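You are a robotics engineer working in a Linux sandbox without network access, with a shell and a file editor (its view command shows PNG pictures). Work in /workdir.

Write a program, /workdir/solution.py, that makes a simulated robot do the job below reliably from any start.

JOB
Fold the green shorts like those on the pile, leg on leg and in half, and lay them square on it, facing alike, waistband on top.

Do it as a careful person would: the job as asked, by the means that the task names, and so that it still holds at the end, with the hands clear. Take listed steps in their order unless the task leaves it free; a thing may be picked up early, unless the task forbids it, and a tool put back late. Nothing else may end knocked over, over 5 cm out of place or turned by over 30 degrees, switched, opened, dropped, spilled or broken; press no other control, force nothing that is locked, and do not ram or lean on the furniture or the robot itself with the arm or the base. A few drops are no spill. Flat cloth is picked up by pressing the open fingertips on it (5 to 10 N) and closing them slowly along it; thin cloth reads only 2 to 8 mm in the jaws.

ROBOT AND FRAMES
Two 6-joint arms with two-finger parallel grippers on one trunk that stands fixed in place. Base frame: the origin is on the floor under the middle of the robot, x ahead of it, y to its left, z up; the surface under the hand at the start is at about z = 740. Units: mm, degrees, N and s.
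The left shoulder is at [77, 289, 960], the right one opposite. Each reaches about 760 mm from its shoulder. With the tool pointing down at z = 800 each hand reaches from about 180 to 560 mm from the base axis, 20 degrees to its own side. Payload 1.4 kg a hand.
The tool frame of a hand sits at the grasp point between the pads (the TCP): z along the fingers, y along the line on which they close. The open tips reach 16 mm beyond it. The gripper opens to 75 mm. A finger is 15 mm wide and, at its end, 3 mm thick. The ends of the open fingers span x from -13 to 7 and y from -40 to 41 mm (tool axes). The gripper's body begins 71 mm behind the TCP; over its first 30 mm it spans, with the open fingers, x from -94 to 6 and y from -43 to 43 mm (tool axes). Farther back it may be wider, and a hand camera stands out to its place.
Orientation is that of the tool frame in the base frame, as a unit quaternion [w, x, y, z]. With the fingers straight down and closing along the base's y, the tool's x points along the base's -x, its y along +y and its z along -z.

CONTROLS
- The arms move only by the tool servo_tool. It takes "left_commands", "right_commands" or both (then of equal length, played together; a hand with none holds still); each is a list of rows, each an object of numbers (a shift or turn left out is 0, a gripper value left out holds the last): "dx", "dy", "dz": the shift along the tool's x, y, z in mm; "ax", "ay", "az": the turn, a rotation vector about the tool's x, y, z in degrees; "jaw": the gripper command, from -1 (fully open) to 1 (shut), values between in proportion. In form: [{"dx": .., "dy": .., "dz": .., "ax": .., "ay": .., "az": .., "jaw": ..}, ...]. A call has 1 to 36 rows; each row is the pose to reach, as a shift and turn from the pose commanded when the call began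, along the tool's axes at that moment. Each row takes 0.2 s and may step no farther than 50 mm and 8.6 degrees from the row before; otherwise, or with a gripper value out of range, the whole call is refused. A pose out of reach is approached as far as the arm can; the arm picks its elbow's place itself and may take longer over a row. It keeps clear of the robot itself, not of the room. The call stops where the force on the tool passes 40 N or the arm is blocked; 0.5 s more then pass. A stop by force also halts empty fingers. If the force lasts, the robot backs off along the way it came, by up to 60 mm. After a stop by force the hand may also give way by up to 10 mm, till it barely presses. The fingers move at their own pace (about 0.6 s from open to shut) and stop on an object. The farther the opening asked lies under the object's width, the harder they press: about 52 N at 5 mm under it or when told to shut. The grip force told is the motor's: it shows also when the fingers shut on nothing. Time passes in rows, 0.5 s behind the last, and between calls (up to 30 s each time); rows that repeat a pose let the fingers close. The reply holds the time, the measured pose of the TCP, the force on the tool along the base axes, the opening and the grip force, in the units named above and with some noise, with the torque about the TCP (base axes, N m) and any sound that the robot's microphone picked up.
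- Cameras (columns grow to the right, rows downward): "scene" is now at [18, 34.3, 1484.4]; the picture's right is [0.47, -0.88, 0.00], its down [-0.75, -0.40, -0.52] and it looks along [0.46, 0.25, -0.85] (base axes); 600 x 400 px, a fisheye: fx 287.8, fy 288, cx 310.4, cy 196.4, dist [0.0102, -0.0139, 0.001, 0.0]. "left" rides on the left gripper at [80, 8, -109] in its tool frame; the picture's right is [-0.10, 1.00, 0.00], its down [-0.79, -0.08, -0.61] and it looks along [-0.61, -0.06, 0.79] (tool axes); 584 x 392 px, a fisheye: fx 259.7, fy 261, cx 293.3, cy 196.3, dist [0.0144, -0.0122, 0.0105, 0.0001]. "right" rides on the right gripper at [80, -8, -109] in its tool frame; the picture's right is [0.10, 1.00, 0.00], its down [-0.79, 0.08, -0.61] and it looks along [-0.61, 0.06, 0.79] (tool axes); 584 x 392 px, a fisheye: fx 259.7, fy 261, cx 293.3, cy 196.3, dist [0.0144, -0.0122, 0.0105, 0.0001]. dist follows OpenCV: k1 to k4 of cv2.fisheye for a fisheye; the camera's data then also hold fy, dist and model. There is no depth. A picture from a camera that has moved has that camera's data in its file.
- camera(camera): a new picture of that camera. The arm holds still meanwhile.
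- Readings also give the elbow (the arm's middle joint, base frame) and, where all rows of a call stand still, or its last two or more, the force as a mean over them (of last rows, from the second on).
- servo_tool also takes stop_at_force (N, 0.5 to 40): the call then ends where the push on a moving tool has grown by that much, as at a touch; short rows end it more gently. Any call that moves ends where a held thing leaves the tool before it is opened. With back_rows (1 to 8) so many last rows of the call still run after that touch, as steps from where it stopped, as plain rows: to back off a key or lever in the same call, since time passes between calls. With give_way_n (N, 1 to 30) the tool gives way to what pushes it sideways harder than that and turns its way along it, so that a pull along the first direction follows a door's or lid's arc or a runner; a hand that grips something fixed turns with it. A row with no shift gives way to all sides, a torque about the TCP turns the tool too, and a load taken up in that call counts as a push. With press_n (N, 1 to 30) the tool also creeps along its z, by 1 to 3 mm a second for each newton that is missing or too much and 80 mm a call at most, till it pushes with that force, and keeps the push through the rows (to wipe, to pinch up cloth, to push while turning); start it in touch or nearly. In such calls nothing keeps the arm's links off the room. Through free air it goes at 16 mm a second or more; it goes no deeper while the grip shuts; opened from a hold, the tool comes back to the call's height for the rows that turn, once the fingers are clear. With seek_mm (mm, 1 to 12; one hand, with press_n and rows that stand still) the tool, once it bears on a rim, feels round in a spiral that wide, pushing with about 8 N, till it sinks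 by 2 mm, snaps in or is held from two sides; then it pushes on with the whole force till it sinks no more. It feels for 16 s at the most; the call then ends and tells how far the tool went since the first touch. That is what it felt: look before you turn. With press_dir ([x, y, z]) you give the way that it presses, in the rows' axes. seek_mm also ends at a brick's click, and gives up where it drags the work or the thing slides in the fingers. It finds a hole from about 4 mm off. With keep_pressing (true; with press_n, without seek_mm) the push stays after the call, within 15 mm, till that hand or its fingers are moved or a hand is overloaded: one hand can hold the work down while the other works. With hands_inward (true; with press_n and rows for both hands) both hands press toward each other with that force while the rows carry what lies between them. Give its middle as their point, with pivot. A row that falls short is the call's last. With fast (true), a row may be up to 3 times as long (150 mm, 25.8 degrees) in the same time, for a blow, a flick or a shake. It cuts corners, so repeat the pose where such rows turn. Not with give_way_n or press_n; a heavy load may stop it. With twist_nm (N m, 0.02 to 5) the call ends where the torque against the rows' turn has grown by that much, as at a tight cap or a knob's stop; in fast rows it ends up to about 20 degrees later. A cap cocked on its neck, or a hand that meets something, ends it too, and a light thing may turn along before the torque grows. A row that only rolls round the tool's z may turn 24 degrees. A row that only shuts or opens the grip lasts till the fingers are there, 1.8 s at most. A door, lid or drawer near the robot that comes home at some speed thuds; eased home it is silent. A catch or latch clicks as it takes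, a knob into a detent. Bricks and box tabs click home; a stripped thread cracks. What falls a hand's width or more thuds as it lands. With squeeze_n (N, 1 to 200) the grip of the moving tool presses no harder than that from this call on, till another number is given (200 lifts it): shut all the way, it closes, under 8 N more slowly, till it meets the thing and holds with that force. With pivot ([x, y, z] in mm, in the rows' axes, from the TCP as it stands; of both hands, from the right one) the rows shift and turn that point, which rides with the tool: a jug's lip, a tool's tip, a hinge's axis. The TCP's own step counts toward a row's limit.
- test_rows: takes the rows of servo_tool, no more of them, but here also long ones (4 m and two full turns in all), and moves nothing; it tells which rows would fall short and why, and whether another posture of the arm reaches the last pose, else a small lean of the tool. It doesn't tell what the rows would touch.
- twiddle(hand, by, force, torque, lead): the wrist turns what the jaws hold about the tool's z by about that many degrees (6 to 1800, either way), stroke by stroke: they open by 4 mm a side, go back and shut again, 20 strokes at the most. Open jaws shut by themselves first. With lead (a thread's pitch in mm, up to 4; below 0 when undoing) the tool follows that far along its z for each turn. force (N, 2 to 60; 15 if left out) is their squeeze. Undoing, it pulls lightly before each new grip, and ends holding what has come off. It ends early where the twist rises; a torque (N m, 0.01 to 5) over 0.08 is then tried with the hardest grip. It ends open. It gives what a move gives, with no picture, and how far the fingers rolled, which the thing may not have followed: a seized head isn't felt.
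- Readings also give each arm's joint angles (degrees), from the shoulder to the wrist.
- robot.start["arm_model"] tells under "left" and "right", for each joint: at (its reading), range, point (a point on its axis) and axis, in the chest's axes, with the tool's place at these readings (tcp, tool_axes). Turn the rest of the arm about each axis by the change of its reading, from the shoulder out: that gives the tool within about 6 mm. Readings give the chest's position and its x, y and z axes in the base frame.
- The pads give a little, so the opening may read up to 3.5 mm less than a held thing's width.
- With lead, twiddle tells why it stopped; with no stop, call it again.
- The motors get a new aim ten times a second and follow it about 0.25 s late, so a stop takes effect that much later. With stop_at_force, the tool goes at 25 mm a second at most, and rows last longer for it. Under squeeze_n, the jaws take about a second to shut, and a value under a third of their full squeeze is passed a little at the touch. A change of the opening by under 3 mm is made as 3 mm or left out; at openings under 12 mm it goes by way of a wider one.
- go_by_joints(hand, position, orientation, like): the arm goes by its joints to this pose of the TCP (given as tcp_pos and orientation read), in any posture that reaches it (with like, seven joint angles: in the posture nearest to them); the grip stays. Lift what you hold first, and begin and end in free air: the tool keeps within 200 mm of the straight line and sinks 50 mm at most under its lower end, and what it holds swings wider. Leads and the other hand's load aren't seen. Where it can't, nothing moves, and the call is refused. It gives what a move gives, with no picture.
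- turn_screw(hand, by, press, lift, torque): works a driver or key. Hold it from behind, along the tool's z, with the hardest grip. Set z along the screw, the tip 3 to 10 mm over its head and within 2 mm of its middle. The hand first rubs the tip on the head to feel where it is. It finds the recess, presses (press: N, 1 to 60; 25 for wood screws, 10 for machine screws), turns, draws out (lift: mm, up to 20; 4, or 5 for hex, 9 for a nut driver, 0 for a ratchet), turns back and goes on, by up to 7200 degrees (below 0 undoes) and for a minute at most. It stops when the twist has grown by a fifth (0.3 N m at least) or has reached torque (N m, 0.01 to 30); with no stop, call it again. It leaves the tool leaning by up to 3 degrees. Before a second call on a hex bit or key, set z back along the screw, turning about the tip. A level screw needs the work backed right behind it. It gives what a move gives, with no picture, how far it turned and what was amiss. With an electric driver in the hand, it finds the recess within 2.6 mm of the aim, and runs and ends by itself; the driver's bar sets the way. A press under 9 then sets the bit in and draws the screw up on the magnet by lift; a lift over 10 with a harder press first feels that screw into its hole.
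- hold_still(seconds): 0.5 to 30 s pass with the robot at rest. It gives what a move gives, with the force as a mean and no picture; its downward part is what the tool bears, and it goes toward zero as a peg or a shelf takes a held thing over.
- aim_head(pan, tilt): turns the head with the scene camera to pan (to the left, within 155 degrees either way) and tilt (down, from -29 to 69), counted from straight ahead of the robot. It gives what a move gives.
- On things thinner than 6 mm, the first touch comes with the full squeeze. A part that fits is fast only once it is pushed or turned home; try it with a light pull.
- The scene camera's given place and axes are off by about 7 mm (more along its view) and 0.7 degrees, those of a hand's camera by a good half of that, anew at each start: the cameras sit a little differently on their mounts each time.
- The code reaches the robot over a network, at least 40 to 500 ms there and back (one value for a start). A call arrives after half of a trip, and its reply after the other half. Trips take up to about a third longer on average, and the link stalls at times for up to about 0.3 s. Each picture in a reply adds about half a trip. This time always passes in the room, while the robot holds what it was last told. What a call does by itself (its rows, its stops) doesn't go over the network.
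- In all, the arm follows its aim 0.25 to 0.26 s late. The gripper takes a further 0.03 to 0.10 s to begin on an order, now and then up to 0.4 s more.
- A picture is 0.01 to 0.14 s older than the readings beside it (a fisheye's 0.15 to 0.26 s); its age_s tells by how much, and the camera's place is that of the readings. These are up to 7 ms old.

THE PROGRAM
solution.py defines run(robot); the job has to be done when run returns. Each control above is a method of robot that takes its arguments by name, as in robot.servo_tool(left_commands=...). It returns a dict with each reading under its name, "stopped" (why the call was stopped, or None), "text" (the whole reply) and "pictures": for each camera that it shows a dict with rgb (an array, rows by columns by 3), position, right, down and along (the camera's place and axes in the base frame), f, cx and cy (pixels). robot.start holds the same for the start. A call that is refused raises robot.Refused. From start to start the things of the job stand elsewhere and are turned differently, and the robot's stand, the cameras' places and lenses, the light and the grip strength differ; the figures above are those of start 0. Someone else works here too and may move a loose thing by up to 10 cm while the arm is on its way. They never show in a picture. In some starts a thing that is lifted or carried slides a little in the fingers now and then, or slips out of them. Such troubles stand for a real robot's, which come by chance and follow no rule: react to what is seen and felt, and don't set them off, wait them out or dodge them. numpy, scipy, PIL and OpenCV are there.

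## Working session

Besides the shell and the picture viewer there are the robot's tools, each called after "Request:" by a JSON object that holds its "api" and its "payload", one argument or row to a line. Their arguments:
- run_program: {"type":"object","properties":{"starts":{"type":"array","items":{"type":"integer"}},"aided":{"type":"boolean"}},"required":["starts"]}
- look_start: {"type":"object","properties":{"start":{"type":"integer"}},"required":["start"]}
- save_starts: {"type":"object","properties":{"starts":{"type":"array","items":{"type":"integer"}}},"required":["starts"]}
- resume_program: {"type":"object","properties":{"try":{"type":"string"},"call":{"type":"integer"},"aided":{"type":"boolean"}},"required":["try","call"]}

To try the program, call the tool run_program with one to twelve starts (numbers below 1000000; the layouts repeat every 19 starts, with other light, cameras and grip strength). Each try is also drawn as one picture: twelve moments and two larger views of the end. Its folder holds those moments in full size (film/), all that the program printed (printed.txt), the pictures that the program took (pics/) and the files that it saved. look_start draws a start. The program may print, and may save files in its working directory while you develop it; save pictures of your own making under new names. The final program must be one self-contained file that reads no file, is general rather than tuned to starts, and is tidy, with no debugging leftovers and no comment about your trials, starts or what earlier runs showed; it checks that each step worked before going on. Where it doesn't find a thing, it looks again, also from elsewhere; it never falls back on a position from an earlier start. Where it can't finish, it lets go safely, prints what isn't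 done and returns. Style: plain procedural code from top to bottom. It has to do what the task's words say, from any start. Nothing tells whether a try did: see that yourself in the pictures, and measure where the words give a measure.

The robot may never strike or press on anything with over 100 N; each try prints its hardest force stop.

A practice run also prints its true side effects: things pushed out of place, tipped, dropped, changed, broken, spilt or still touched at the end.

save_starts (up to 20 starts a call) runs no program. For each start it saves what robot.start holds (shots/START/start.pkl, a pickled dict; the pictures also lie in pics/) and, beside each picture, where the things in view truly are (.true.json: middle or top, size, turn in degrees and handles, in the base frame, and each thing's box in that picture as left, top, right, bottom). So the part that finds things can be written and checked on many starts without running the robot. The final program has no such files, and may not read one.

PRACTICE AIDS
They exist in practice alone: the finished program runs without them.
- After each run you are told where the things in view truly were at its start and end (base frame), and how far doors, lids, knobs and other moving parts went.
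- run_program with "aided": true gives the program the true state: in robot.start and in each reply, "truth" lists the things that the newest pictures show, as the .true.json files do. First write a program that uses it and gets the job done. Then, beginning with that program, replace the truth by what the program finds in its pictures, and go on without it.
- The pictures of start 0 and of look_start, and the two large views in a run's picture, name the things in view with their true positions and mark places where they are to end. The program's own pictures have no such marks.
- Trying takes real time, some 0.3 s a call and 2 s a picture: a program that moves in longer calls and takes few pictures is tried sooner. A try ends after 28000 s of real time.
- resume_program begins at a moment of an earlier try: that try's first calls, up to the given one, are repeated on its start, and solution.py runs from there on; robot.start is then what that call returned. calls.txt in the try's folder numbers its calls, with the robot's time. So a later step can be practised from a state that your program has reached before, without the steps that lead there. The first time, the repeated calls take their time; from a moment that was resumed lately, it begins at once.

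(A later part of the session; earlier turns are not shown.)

View /workdir/dev/a.png

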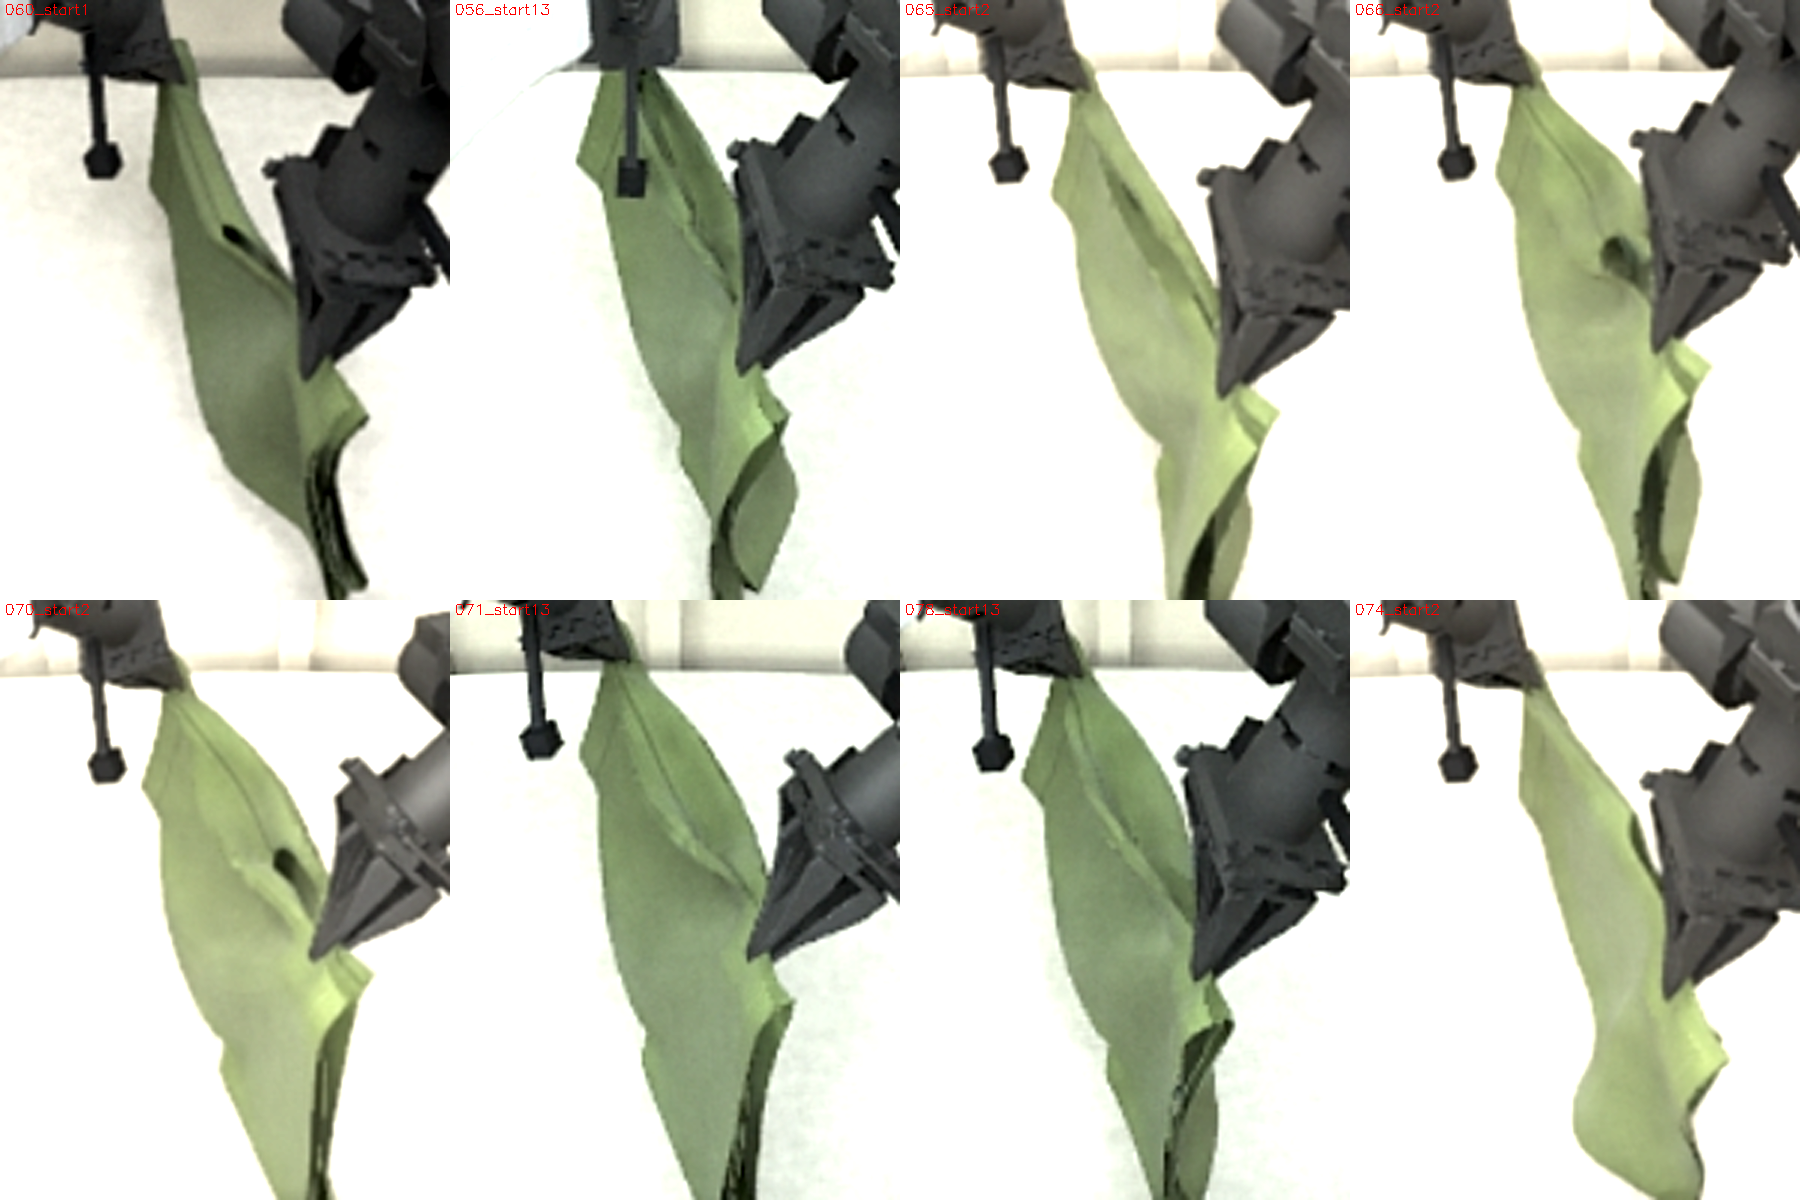

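```bash
cd /workdir; ls; wc -l src/*.py; cat src/a_head.py; cat src/c_move.py
```

```text
dev
pics
runs
shots
solution.py
src
start0
   56 src/a_head.py
  250 src/b_see.py
  208 src/c_move.py
  336 src/d_steps.py
  850 total
"""Folds the green shorts leg on leg and in half, and lays them square on the pile.

Lengths are in mm and angles in degrees, in the base frame. A garment's own frame has
"along" toward its waistband and "across" to the left of that.
"""
import cv2
import numpy as np
from scipy.ndimage import gaussian_filter1d, map_coordinates
from scipy.optimize import least_squares
from scipy.spatial import cKDTree
from scipy.spatial.transform import Rotation

HANDS = ("left", "right")
UP = np.array([0., 0., 1.])
DOWN = np.diag([-1., 1., -1.])
TABLE = 740.
PIECE = 16.                                     # thickness of a folded garment
TIP = 16.                                       # from the grasp point to the fingertips
PLATE = {"front": 154., "back": -70., "side": 401., "top": 900.}   # the robot's own base plate
FOOT = {"left": np.array([60., 300., 960.]), "right": np.array([60., -300., 960.])}
JOINT_RANGE = np.array([[-140, 165], [-80, 112], [36, 168], [-82, 82], [20, 160], [-112, 112]], float)
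JOINT_STIFFNESS = np.array([80, 80, 80, 10, 10, 10]) * 1000.       # N mm per radian
HEM_GRIP, WAIST_GRIP = 52., 55.                 # how far inside the hem and the waist the centre line is pinched
TOP_LEG_LEAD = 4.                               # the upper leg lands farther out; the pinch is set toward it by this much
HEM_X = 255.                                    # the nearest place for the hand that holds the hems
LEFT_REACH = 618.                               # how far from its foot the left hand can press
TOW_DIAGONAL, TOW_ARM = -128., 200.             # a towed bundle trails its corner at this angle and distance
DRAPE_TURN = 2.                                 # across the pile's edge it seems turned by this much
LEG_SPRING = 0.17                               # slant of the fold that lets the drawn-in legs hang as they were cut

state = {}


class Failed(Exception):
    """A step that could not be done."""


def unit(heading):
    return np.array([np.cos(np.radians(heading)), np.sin(np.radians(heading)), 0.])


def heading_of(v):
    return np.degrees(np.arctan2(v[1], v[0]))


def place(frame, along, across, z=TABLE):
    """The point with these coordinates in a frame (origin, heading), at height z."""
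    origin, heading = frame
    return np.append((origin + along * unit(heading) + across * unit(heading + 90))[:2], z)


def own(frame, points):
    """The coordinates (along, across) of points in a frame (origin, heading)."""
    origin, heading = frame
    return (points - origin) @ unit(heading), (points - origin) @ unit(heading + 90)


# ---------------------------------------------------------------- arms

def tool(yaw, lean=0., side=0.):
    """Fingers down and closing across the heading yaw, tipped toward it by lean and to its left by side."""
    angles = np.stack(np.broadcast_arrays(yaw, -np.asarray(lean), side), -1)
    return Rotation.from_euler("ZYX", angles, degrees=True).as_matrix() @ DOWN


def arm(hand, tips, turns):
    """For each pose of the fingertips: joint angles (nan out of reach), points on the joints' axes, and the axes."""
    x, z = turns[..., 0], turns[..., 2]
    wrist = tips - (166.3 + TIP) * z - 44 * x
    azimuth = np.arctan2(*(wrist - FOOT[hand]).T[1::-1])
    out = np.stack([np.cos(azimuth), np.sin(azimuth), 0 * azimuth], 1)
    hinge = np.cross(UP, out)
    pitch = np.arctan2((z * out).sum(1), -z[:, 2])
    link = np.sin(pitch)[:, None] * out - np.cos(pitch)[:, None] * UP
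    shoulder, knuckle = FOOT[hand] + 20 * out, wrist - 74 * link
    far, high = ((knuckle - shoulder) * out).sum(1), (knuckle - shoulder)[:, 2]
    span, upper, fore = np.hypot(far, high), 264., 252.24
    with np.errstate(invalid="ignore"):
        q2 = np.pi / 2 - np.arctan2(high, far) - np.arccos((upper ** 2 + span ** 2 - fore ** 2) / (2 * upper * span))
        q3 = np.radians(193.76) - np.arccos((upper ** 2 + fore ** 2 - span ** 2) / (2 * upper * fore))
    elbow = shoulder + upper * (np.sin(q2)[:, None] * out + np.cos(q2)[:, None] * UP)
    swivel = np.cross(hinge, link)
    angles = [azimuth * (-1 if hand == "left" else 1), q2, q3, np.pi - pitch - q2 - q3,
              np.pi / 2 + np.arcsin(np.clip((z * hinge).sum(1), -1, 1)),
              -np.arctan2((x * np.cross(z, swivel)).sum(1), (x * swivel).sum(1))]
    return (np.degrees(np.stack(angles, 1)), np.stack([FOOT[hand] + 0 * out, shoulder, elbow, knuckle, wrist, wrist], 1),
            np.stack([UP + 0 * out, hinge, hinge, hinge, swivel, z], 1))


def reach(hand, tip, yaw, lean=0., side=0., free=(25, 60, 30)):
    """The pose (fingertips, orientation) in reach and clear of the plate and table that is nearest to the one asked."""
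    grid = np.stack(np.meshgrid(*[np.linspace(-f, f, 2 * int(f / 2.5) + 1) for f in free]), -1).reshape(-1, 3)
    turns = tool(*(grid + [yaw, lean, side]).T)
    tip = np.asarray(tip, float)
    angles = arm(hand, tip, turns)[0]
    fault = np.nan_to_num(np.maximum(JOINT_RANGE[:, 0] - angles, angles - JOINT_RANGE[:, 1]), nan=300).clip(0).sum(1)
    for part, room in (((80, 0, -125), 50), ((-44, 0, -116), 70), ((-44, 0, -186), 60)):
        x, y, z = (tip + turns @ np.array(part, float)).T
        outside = np.stack([x - PLATE["front"] + 4, abs(y) - PLATE["side"] - 14, abs(z - PLATE["top"] + 38) - 33], 1)
        fault += (room - np.linalg.norm(outside.clip(0), axis=1)).clip(0) + (TABLE + 38 - z).clip(0)
    return tip, turns[np.argmin(10 * fault + ((grid / np.maximum(free, 1)) ** 2).sum(1))]


def reachable(hand, pose):
    """The pose, tipped where the arm could not take it."""
    angles = arm(hand, pose[0], pose[1][None])[0][0]
    if (abs(angles - JOINT_RANGE.mean(1)) < np.ptp(JOINT_RANGE, axis=1) / 2 + 5).all():
        return pose
    return reach(hand, pose[0], *Rotation.from_matrix(pose[1] @ DOWN).as_euler("ZYX", degrees=True) * [1, -1, 1])


def raised(pose, height):
    return pose[0] + height * UP, pose[1]


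def pushing(hand, pose, force):
    """The command with which the soft arm pushes down with this force when it rests at the pose."""
    tip, turn = pose
    _, (points,), (axes,) = arm(hand, tip, turn[None])
    give = np.nan_to_num((axes * np.cross(tip - points, -force * UP)).sum(1)) / JOINT_STIFFNESS
    return tip + give @ np.nan_to_num(np.cross(axes, tip - points)), Rotation.from_rotvec(give @ axes).as_matrix() @ turn


def read(hand):
    """The measured pose of a hand's fingertips."""
    w, x, y, z = state["reading"][hand + "_orientation"]
    turn = Rotation.from_quat([x, y, z, w]).as_matrix()
    return np.array(state["reading"][hand + "_tcp_pos"]) + TIP * turn[:, 2], turn


def holds(hand):
    return 1.5 < state["reading"][hand + "_width"] < 25


def move(ways, step=30., jaw=None, **options):
    """Takes the hands together through their lists of poses. Returns whether they got through."""
    ways = {hand: [state["aim"][hand], *[reachable(hand, pose) for pose in way]] for hand, way in ways.items()}
    poses = {hand: [] for hand in ways}
    for legs in zip(*[zip(way, way[1:]) for way in ways.values()]):
        turns = [Rotation.from_matrix(a[1].T @ b[1]).as_rotvec() for a, b in legs]
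        count = int(max(1, *[np.ceil(np.linalg.norm(b[0] - a[0]) / step) for a, b in legs],
                        *[np.ceil(np.degrees(np.linalg.norm(turn)) / 8) for turn in turns]))
        for hand, (a, b), turn in zip(ways, legs, turns):
            poses[hand] += [(a[0] + f * (b[0] - a[0]), a[1] @ Rotation.from_rotvec(f * turn).as_matrix())
                            for f in np.arange(1, count + 1) / count]
    while any(poses.values()):
        commands = {}
        for hand in ways:
            tip0, turn0 = state["aim"][hand]
            rows = commands[hand + "_commands"] = []
            for tip, turn in poses[hand][:36]:
                shift = turn0.T @ (tip - TIP * turn[:, 2] - tip0 + TIP * turn0[:, 2])
                twist = Rotation.from_matrix(turn0.T @ turn).as_rotvec(degrees=True)
                rows.append(dict(zip(("dx", "dy", "dz", "ax", "ay", "az"), map(float, [*shift, *twist]))))
                if jaw is not None:
                    rows[-1]["jaw"] = float(1 - 2 * jaw / 75)
        reply = state["reading"] = state["robot"].servo_tool(**commands, **options)
        if reply["stopped"] or "out of reach" in reply["text"]:
            state["aim"].update({hand: read(hand) for hand in ways})
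            return False
        for hand in ways:
            state["aim"][hand], poses[hand] = poses[hand][:36][-1], poses[hand][36:]
    return True


def set_jaws(hands, opening):
    move({hand: [state["aim"][hand]] for hand in hands}, jaw=opening, squeeze_n=45)


def swing(poses, jaw=None):
    """Takes empty hands to these poses, each on an arc round its arm's foot."""
    ways = {}
    for hand, pose in poses.items():
        ends = []
        for tip, turn in (state["aim"][hand], pose):
            azimuth = heading_of(tip - FOOT[hand])
            ends.append((np.array([azimuth, np.linalg.norm((tip - FOOT[hand])[:2]), tip[2]]), tool(azimuth).T @ turn))
        (start, first), (end, last) = ends
        twist = Rotation.from_matrix(first.T @ last).as_rotvec()
        count = int(abs(end[0] - start[0]) / 12) + 1
        ways[hand] = [(place((FOOT[hand], azimuth), radius, 0, z), tool(azimuth) @ first @ Rotation.from_rotvec(f * twist).as_matrix())
                      for f in np.linspace(0, 1, count + 1)[1:] for azimuth, radius, z in [start + f * (end - start)]]
    count = max(map(len, ways.values()))
    if not move({hand: way + way[-1:] * (count - len(way)) for hand, way in ways.items()}, step=48, jaw=jaw):
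        raise Failed("an arm was held up on its way")


def park(*hands):
    """Swings the hands, opened, out of the head camera's view."""
    low = [hand for hand in hands if state["aim"][hand][0][2] < TABLE + 45]
    move({hand: [raised(state["aim"][hand], 70)] for hand in low})
    swing({hand: (np.array([90., s * 590, 1000.]), tool(s * 75.)) for hand, s in zip(HANDS, (1, -1)) if hand in hands}, jaw=75)


def look(camera):
    return remounted(state["robot"].camera(camera=camera)["pictures"][camera], state["mount"][camera])


def calibrate(hand):
    """Finds how the camera of an open hand sits, unless that is known."""
    if not state["mount"][hand].any():
        error = hand_error(look(hand), read(hand))
        state["mount"][hand] = np.zeros(6) if error is None else error


def press(poses, opening, force=9):
    """Presses open fingertips on the cloth and rolls each hand till both tips bear. Returns the levelled poses."""
    poses = dict(poses)
    move({hand: [(tip + 30 * UP + 12 * unit(heading_of(tip - FOOT[hand]) + 90), turn), (tip + 25 * UP, turn)]
          for hand, (tip, turn) in poses.items()}, step=45, jaw=opening)
    stride, last = dict.fromkeys(poses, 3.), dict.fromkeys(poses, 0.)
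    for _ in range(5):
        move({hand: [pushing(hand, pose, force)] for hand, pose in poses.items()}, step=15)
        level = True
        for hand, (tip, turn) in poses.items():
            moment = read(hand)[1][:, 0] @ state["reading"][hand + "_moment"]
            share = np.clip(moment / (max(state["reading"][hand + "_force"][2], 4) * opening / 2000), -1, 1)
            if abs(share) > 0.5 and stride[hand] > 1:
                stride[hand] /= 2 if share * last[hand] < 0 else 1
                poses[hand] = tip, turn @ Rotation.from_euler("x", share * stride[hand], degrees=True).as_matrix()
                level, last[hand] = False, share
        if level:
            break
    return poses


def lift_off(poses):
    move({hand: [pose, raised(pose, 35)] for hand, pose in poses.items()}, step=45)


def shut(poses):
    """Shuts pressed fingertips slowly and takes the pressure off the table."""
    rows = [{"jaw": float(1 - 2 * width / 75)} for width in np.arange(state["reading"][[*poses][0] + "_width"] - 5, 16, -5)]
    state["reading"] = state["robot"].servo_tool(**{hand + "_commands": rows for hand in poses}, squeeze_n=45)
    set_jaws(poses, 0)
    move({hand: [pose] for hand, pose in poses.items()}, jaw=0, squeeze_n=200)


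def pinch(poses, opening, miss_of, within):
    """Pinches up the cloth at the poses; miss_of(hand) tells by how much pressed fingertips miss their spot."""
    for attempt in range(4):
        poses = press(poses, opening)
        misses = {hand: miss_of(hand) for hand in poses}
        if attempt == 3 or max(map(np.linalg.norm, misses.values())) < within:
            break
        lift_off(poses)
        poses = {hand: (tip + misses[hand], turn) for hand, (tip, turn) in poses.items()}
    shut(poses)
    return all(map(holds, poses))


def let_go(sweeps):
    """Opens the hands, which lie on a fold, and draws each out of it along its sweep and up."""
    set_jaws(sweeps, 36)
    aims = {hand: state["aim"][hand] for hand in sweeps}
    move({hand: [(tip + sweeps[hand], turn), (tip + sweeps[hand] + 90 * UP, turn)] for hand, (tip, turn) in aims.items()})


def pat(hand, spots, yaw):
    """Presses the folds flat at these spots with the fingertips a little apart; leaves out those beyond reach."""
    poses = [reach(hand, spot, yaw, free=(40, 50, 0)) for spot in spots if np.linalg.norm((spot - FOOT[hand])[:2]) < LEFT_REACH]
    if poses:
        swing({hand: raised(poses[0], 70)}, jaw=16)
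        move({hand: [way for pose in poses for way in (raised(pose, 45), raised(pose, 15), *[pushing(hand, pose, 13)] * 3, raised(pose, 45))]})
```

```bash
cd /workdir; cat src/d_steps.py
```

```text
# ---------------------------------------------------------------- the job

def find(measure, name):
    """Measures something in the head camera's picture; where that fails, looks again with the head turned."""
    found = measure(look("scene"))
    if found is None:
        for pan, tilt in ((-20, 60), (20, 60), (0, 66)):
            state["reading"] = state["robot"].aim_head(pan=pan, tilt=tilt)
            found = measure(look("scene"))
            if found is not None:
                break
        state["reading"] = state["robot"].aim_head(pan=0, tilt=58)
    if found is None:
        raise Failed(f"{name} could not be made out")
    return found


def pile_in(pic):
    points = pile_outline(pic)
    if len(points) < 100:
        return None
    frame, length, width = box_of(points, 0, 45)
    if not (200 < length < 350 and 230 < width < 400):
        return None
    return {"frame": frame, "length": length, "width": width, "outline": np.stack(own(frame, points), 1)}


def followed(pile, pic):
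    """Sets the pile's frame anew where the part of it that is in view shows that it has been moved."""
    points = pile_outline(pic)[::3]
    along, across = own(pile["frame"], points)
    if ((abs(along) > pile["length"] / 2 + 12) | (abs(across) > pile["width"] / 2 + 15)).sum() > 6:
        edge, (origin, heading) = cKDTree(pile["outline"]), pile["frame"]

        def misfit(v):
            return np.minimum(edge.query(np.stack(own((origin + [v[0], v[1], 0], heading + v[2]), points), 1))[0], 15)

        shifts = np.arange(-110., 111, 10)
        best = min(([x, y, turn] for x in shifts for y in shifts for turn in range(-20, 21, 5)), key=lambda v: misfit(v).sum())
        best = least_squares(misfit, best, loss="cauchy", f_scale=3, x_scale=[3, 3, 1]).x
        if misfit(best).mean() < 0.8 * misfit(np.zeros(3)).mean():
            pile["frame"] = origin + [best[0], best[1], 0], heading + best[2]
    return pile


def leg_on_leg_in(pic):
    points = on_plane(pic, green_rim(pic), TABLE + 13)
    if len(points) < 100:
        return None
    frame = corner_of(points[points[:, 0] > points[:, 0].max() - 300], 8, 25)
    along, across = own(frame, points)
    return {"frame": frame, "outline": points, "length": -np.percentile(along, 5), "width": -np.percentile(across[along < -380], 1)}


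def get_ready():
    state["reading"] = state["robot"].aim_head(pan=0, tilt=58)
    park(*HANDS)
    state["mount"]["scene"] = head_error(look("scene"))


def bring_within_reach():
    """Draws the open shorts sideways by a hip till the left arm will reach their waist. Returns them as they lie then."""
    for _ in range(4):
        shorts = find(open_shorts, "the open shorts")
        heading = shorts["frame"][1]
        waist = place((shorts["waist"], heading), min(HEM_X - shorts["hem"][0], 0), 0)
        y = waist[1]
        if np.linalg.norm((waist - FOOT["left"])[:2]) < LEFT_REACH + 10 and max(y, shorts["hem"][1]) < 190:
            return shorts
        side = 1 if y < 85 else -1
        tip = place(shorts["frame"], -0.52 * shorts["length"], side * 0.36 * shorts["width"], TABLE + 2)
        shift = np.clip(side * (85 - y), 45, 170) * unit(heading + side * 90)
        hand = "left" if side > 0 else "right"
        start, end = (reach(hand, point, 0, free=(40, 45, 0)) for point in (tip, tip + shift))
        swing({hand: raised(start, 60)}, jaw=0)
        move({hand: [raised(start, 20), pushing(hand, start, 5), pushing(hand, end, 5)]}, step=20)
        lift_off({hand: (read(hand)[0], end[1])})
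        park(hand)
    raise Failed("the shorts could not be brought within reach")


def take_hems(shorts):
    """Draws the legs together with the right hand's fingertips and pinches up both at their inner edges."""
    heading = shorts["frame"][1]
    pose = reach("right", shorts["hem"] + 2 * UP, heading, free=(12, 50, 0))
    swing({"right": raised(pose, 70)}, jaw=75)
    calibrate("right")
    slit = slit_near(look("right"), (shorts["hem"] + 6 * UP, heading))
    if slit is None or np.hypot(*slit[:2]) > 32 or abs(slit[2] - shorts["gap"]) > 15:
        return False
    for _ in range(9):
        pose = press({"right": pose}, 75)["right"]
        slit = slit_near(look("right"), (read("right")[0], heading))
        if slit is None:
            break
        along, across, gap = slit
        if gap < 8 and abs(across) < 3 and abs(along) < 12:
            shut({"right": pose})
            if state["reading"]["right_width"] > 3:
                return True
            set_jaws(["right"], 30)
        elif gap >= 8 and abs(across) + gap / 2 < 34 and abs(along) < 20:
            set_jaws(["right"], 75 - min(gap - 3, 56))
        lift_off({"right": pose})
        pose = place((pose[0], heading), along if abs(along) > 6 else 0, across, pose[0][2]), pose[1]
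    lift_off({"right": pose})
    return False


def crimp_seam(spot, heading):
    """Pinches a ridge into the centre seam at this spot, for the fold to follow."""
    pose = reach("left", spot + 2 * UP, heading, free=(12, 50, 0))
    swing({"left": raised(pose, 70)})
    calibrate("left")
    pinch({"left": pose}, 44, lambda hand: (seam_offset(look(hand), (read(hand)[0], heading), (-20, 10), 24) or 0) * unit(heading + 90), 2.5)
    look("left")
    pose = state["aim"]["left"]
    move({"left": [raised(pose, 45), raised(pose, 20)]}, step=15)
    set_jaws(["left"], 24)
    move({"left": [raised(pose, 80)]})
    look("left")


def take_waist(spot, heading):
    """Pinches up the centre seam with the left hand, where it meets the waistband."""
    spot = spot - max(np.linalg.norm((spot - FOOT["left"])[:2]) - LEFT_REACH, 0) * unit(heading) + 2 * UP
    swing({"left": raised(reach("left", spot, heading, free=(12, 50, 0)), 60)}, jaw=75)
    calibrate("left")
    below = place((read("left")[0], heading), 0, 0, TABLE + 6)
    seam = centre_seam(look("left"), (below, heading))
    if seam is not None:
        spot = place((spot, heading), 0, seam + own((spot, heading), below)[1] - TOP_LEG_LEAD, spot[2])
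    pose = reach("left", spot, heading, free=(12, 50, 0))
    if not pinch({"left": pose}, 44, lambda hand: -own((spot, heading), read(hand)[0])[1] * unit(heading + 90), 4):
        raise Failed("the waist could not be pinched up")


def check_grips(hands, what):
    if not all(map(holds, hands)):
        raise Failed(f"the shorts slipped from the fingers {what}")


def fold_leg_on_leg():
    """Lifts the shorts by their centre line, at the hem and the waist, and lays them down to the left."""
    for _ in range(3):
        shorts = bring_within_reach()
        if take_hems(shorts):
            break
        park("right")
    else:
        raise Failed("the hems could not be pinched up")
    heading = shorts["frame"][1]
    start = read("right")[0] * [1, 1, 0]
    hem = place((start, heading), min(HEM_X - start[0], 0), 0, 0)
    move({"right": [reach("right", point + (TABLE + 45) * UP, heading, -5, side) for point, side in ((start, 10), (hem, 38))]}, step=25)
    waist = shorts["waist"] + (read("right")[0] - start) @ unit(heading) * unit(heading)
    crimp_seam(waist - 135 * unit(heading), heading)
    take_waist(waist, heading)
    lay_leg_on_leg()


def lay_leg_on_leg():
    waist, hem = (read(hand)[0] * [1, 1, 0] for hand in HANDS)
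    span = np.linalg.norm(waist - hem)

    def carry(stations, step):
        """Each station: the waist's grip, the centre line's heading and slack, the hem's height, and how both hands tip sideways."""
        ways = {"left": [], "right": []}
        for tip, line, slack, height, left_side, right_side in stations:
            ways["left"].append(reach("left", tip, min(line, 12), 30, left_side))
            ways["right"].append(reach("right", place((np.array(tip), line), slack - span, 0, height), min(line, 12), -8, right_side))
        move(ways, step)

    line, top = heading_of(waist - hem), np.array([620., 22., 0.])
    carry([(waist + 800 * UP - 6 * unit(line), line, 10, 830, -12, 38),
           (0.7 * waist + 0.3 * top + 900 * UP, 0.7 * line + 4, 10, 930, -30, 35),
           (top + 985 * UP, 13, 10, 1035, -35, 25)], 35)
    check_grips(HANDS, "as they were lifted")
    carry([((620, 27, 960), 14, 10, 1025, -35, 15), ((620, 55, 920), 14, 10, 1005, -35, 15), ((620, 148, 895), 15, 8, 975, -35, 15),
           ((622, 222, 835), 11.5, 5, 865, -35, 15), ((624, 305, 765), 10, 0, 765, -30, 15)], 25)
    set_jaws(HANDS, 36)
    waist, hem = (state["aim"][hand][0] + 33 * unit(100) for hand in HANDS)
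    move({"left": [reach("left", waist, 9, 30, -25), reach("left", waist + 85 * UP, 9, 30, -10)],
          "right": [reach("right", hem, 9, -8, 15), reach("right", hem + 85 * UP + 10 * unit(-80), 9, -8, 20)]}, step=25)
    park(*HANDS)


def flatten_crease():
    """Strokes the upper leg lightly out toward the crease and presses the crease flat."""
    frame = find(leg_on_leg_in, "the shorts, folded leg on leg")["frame"]
    way = [reach("left", place(frame, along, across, TABLE + z), frame[1], free=(40, 50, 0))
           for along in (-150, -215, -280, -345) for across, z in ((-70, 50), (-70, 22), (5, 22), (5, 55))]
    swing({"left": raised(way[0], 25)}, jaw=0)
    move({"left": way}, step=25)
    park("left")
    frame = find(leg_on_leg_in, "the shorts, folded leg on leg")["frame"]
    pat("left", [place(frame, along, -10, TABLE + 2) for along in np.linspace(-20, -275, 6)], frame[1])
    park("left")


def flatten_bundle(bundle):
    frame, length, height = bundle["frame"], bundle["length"], TABLE + 2 * PIECE + 5
    pat("right", [place(frame, along, -14, height) for along in np.linspace(-25, 22 - length, 5)], frame[1])
    pat("right", [place(frame, 14 - length, across, height) for across in np.linspace(-70, -235, 4)], frame[1] - 90)
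    park("right")


def fold_in_half(folded, length, width):
    """Lifts the shorts along the fold line and lays them down toward the robot, waistband on top.

    The right hand keeps its hold on the fold.
    """
    frame, heading = folded["frame"], folded["frame"][1]
    along, across = own(frame, folded["outline"])
    edges = across[abs(along + length) < 25]
    slant = LEG_SPRING + np.clip((width - folded["width"]) / (2 * (folded["length"] - length)), -0.04, 0.06)
    spots = {hand: place(frame, -length + slant * (c + 130), c, TABLE + 4)
             for hand, c in zip(HANDS, (np.percentile(edges, 80) - 28, np.percentile(edges, 20) + 34))}
    poses, errors = {}, {}
    for hand, lean in (("left", 18), ("right", -18)):
        pose = reach(hand, spots[hand], heading - 90, lean, free=(12, 50, 0))
        swing({hand: raised(pose, 110)})
        move({hand: [raised(pose, 80)]}, jaw=70)
        error = tip_error(look(hand), read(hand)[0], folded["outline"])
        errors[hand] = np.zeros(3) if error is None else error[:3]
        poses[hand] = pose[0] - errors[hand] * [1, 1, 0], pose[1]

    def miss(hand):
        off = spots[hand] - read(hand)[0] - errors[hand]
        return off @ unit(heading) * unit(heading) + 0.6 * off @ unit(heading + 90) * unit(heading + 90)

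    if not pinch(poses, 70, miss, 4.5):
        raise Failed("the fold could not be pinched up")
    left, right = (read(hand)[0] * [1, 1, 0] for hand in HANDS)
    span = np.linalg.norm(left - right)

    def carry(stations, step):
        """Each station: the left grip, the garment's heading, the hands' tip sideways, their leans and their slack."""
        ways = {"left": [], "right": []}
        for tip, line, side, left_lean, right_lean, pull in stations:
            ways["left"].append(reach("left", tip, line - 90, left_lean, side))
            ways["right"].append(reach("right", np.array(tip) + (span + pull) * unit(line - 90), line - 90, right_lean, side))
        move(ways, step)

    line = heading_of(left - right) - 90
    carry([(left + 830 * UP, line, 0, 18, -15, 5), (left + [0, -8, 930], line + 1, 0, 16, -8, 10),
           (left + [30, -28, 1040], line + 4, 15, 14, 0, 15), ((570, 150, 1045), 18, 35, 12, 6, 22)], 35)
    check_grips(HANDS, "as they were lifted")
    carry([((560, 147, 1005), 18, 35, 12, 6, 22), ((529, 105, 965), 18, 35, 12, 6, 22), ((464, 84, 920), 18, 35, 12, 6, 22),
           ((378, 72, 865), 18, 30, 12, 6, 22), ((313, 67, 815), 18, 20, 18, -3, 22), ((260, 60, 768), 18, 10, 18, -3, 22)], 25)
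    let_go({"left": 22 * unit(198) + 8 * unit(108)})
    park("left")
    check_grips(["right"], "as they were laid down")


def bundle_in(pic, pile, guess):
    """The folded shorts: their frame at the corner between waistband and crease, their outline and their length."""
    points = draped_outline(pic, pile)
    if len(points) < 80:
        return None
    frame = corner_of(points, guess, 20)
    along, across = own(frame, points)
    fold = along[(across < -15) & (across > -130) & (along < -150)]
    return {"frame": frame, "outline": points, "length": -np.percentile(fold, 30)} if len(fold) > 8 else None


def tow_path(tip, heading, steering, distance):
    """Where the grip and the heading go when the bundle trails a grip that is pulled off its diagonal by these angles."""
    path, stride = [], distance / len(steering) / 3
    for angle in steering:
        for _ in range(3):
            tip = tip + stride * unit(heading + TOW_DIAGONAL + angle)
            heading = heading + np.degrees(stride * np.sin(np.radians(angle)) / TOW_ARM)
        path.append((tip, heading))
    return path


def tow_plan(tip, heading, goal, goal_heading):
    """The path that brings the grip to its goal with the bundle turned right, steering least at the end."""
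    count = int(np.clip(np.linalg.norm(goal - tip) / 30, 1, 14))
    farthest = max(570, np.linalg.norm((goal - FOOT["right"])[:2]))

    def misfit(v):
        path = tow_path(tip, heading, v[:-1], v[-1])
        beyond = [max(0, np.linalg.norm((p - FOOT["right"])[:2]) - farthest) for p, _ in path]
        middle = place(path[-1], 110, 120) - place((goal, goal_heading), 110, 120)
        weights = 0.03 + 0.6 * np.exp(-v[-1] * np.linspace(1, 0, count) / 100) * min(1, v[-1] / 400)
        return [*middle[:2], 3 * (path[-1][1] - goal_heading), *v[:-1] * weights, *np.diff(v[:-1]) * 0.04, *beyond, 0.01 * v[-1]]

    v = least_squares(misfit, [*np.zeros(count), np.linalg.norm(goal - tip) + 1], x_scale=[10] * count + [50],
                      bounds=([-60] * count + [0], [60] * count + [2000])).x
    return tow_path(tip, heading, v[:-1], v[-1]), v[-1]


def lay_on_pile(pile):
    """Draws the folded shorts by their corner onto the pile, steering by the head camera."""
    heading, left_to_go, length, lag = 18., 1000., None, np.zeros(3)
    for _ in range(16):
        bundle = find(lambda pic: bundle_in(pic, followed(pile, pic), heading), "the folded shorts")
        length = length or bundle["length"]
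        tip, frame = read("right")[0] * [1, 1, 0], bundle["frame"]
        if 50 < left_to_go < 280:
            frame = frame[0], frame[1] - DRAPE_TURN
        corner = place(pile["frame"], length / 2 + 7, pile["width"] / 2 - 4, 0), pile["frame"][1]
        path, distance = tow_plan(tip, frame[1], place(corner, *own(frame, tip), 0), corner[1])
        if distance < 6:
            break
        way = []
        for i, (point, heading) in enumerate(path[:int(np.ceil(len(path) / 4))]):
            left_to_go = distance * (1 - (i + 1) / len(path))
            height = TABLE + 2 * PIECE + 25 + 35 * np.clip((left_to_go - 30) / 110, 0, 1)
            way.append(reach("right", point + height * UP + lag, heading - 90, 0, 25))
        move({"right": way})
        check_grips(["right"], "on their way to the pile")
        lag = np.clip(state["aim"]["right"][0] - read("right")[0], -20, 20)
    move({"right": [reach("right", state["aim"]["right"][0], heading - 90, 0, 12)]})
    let_go({"right": 22 * unit(heading + 180)})
    park("right")
    flatten_bundle(find(lambda pic: bundle_in(pic, followed(pile, pic), heading), "the folded shorts"))


def run(robot):
    state.update(robot=robot, reading=robot.start, mount={camera: np.zeros(6) for camera in (*HANDS, "scene")})
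    state["aim"] = {hand: read(hand) for hand in HANDS}
    try:
        get_ready()
        fold_leg_on_leg()
        flatten_crease()
        folded = find(leg_on_leg_in, "the shorts, folded leg on leg")
        pile = find(pile_in, "the pile")
        fold_in_half(folded, pile["length"] - 18, pile["width"])
        lay_on_pile(pile)
        look("scene")
    except (Failed, robot.Refused) as trouble:
        print("Not done:", trouble)
```

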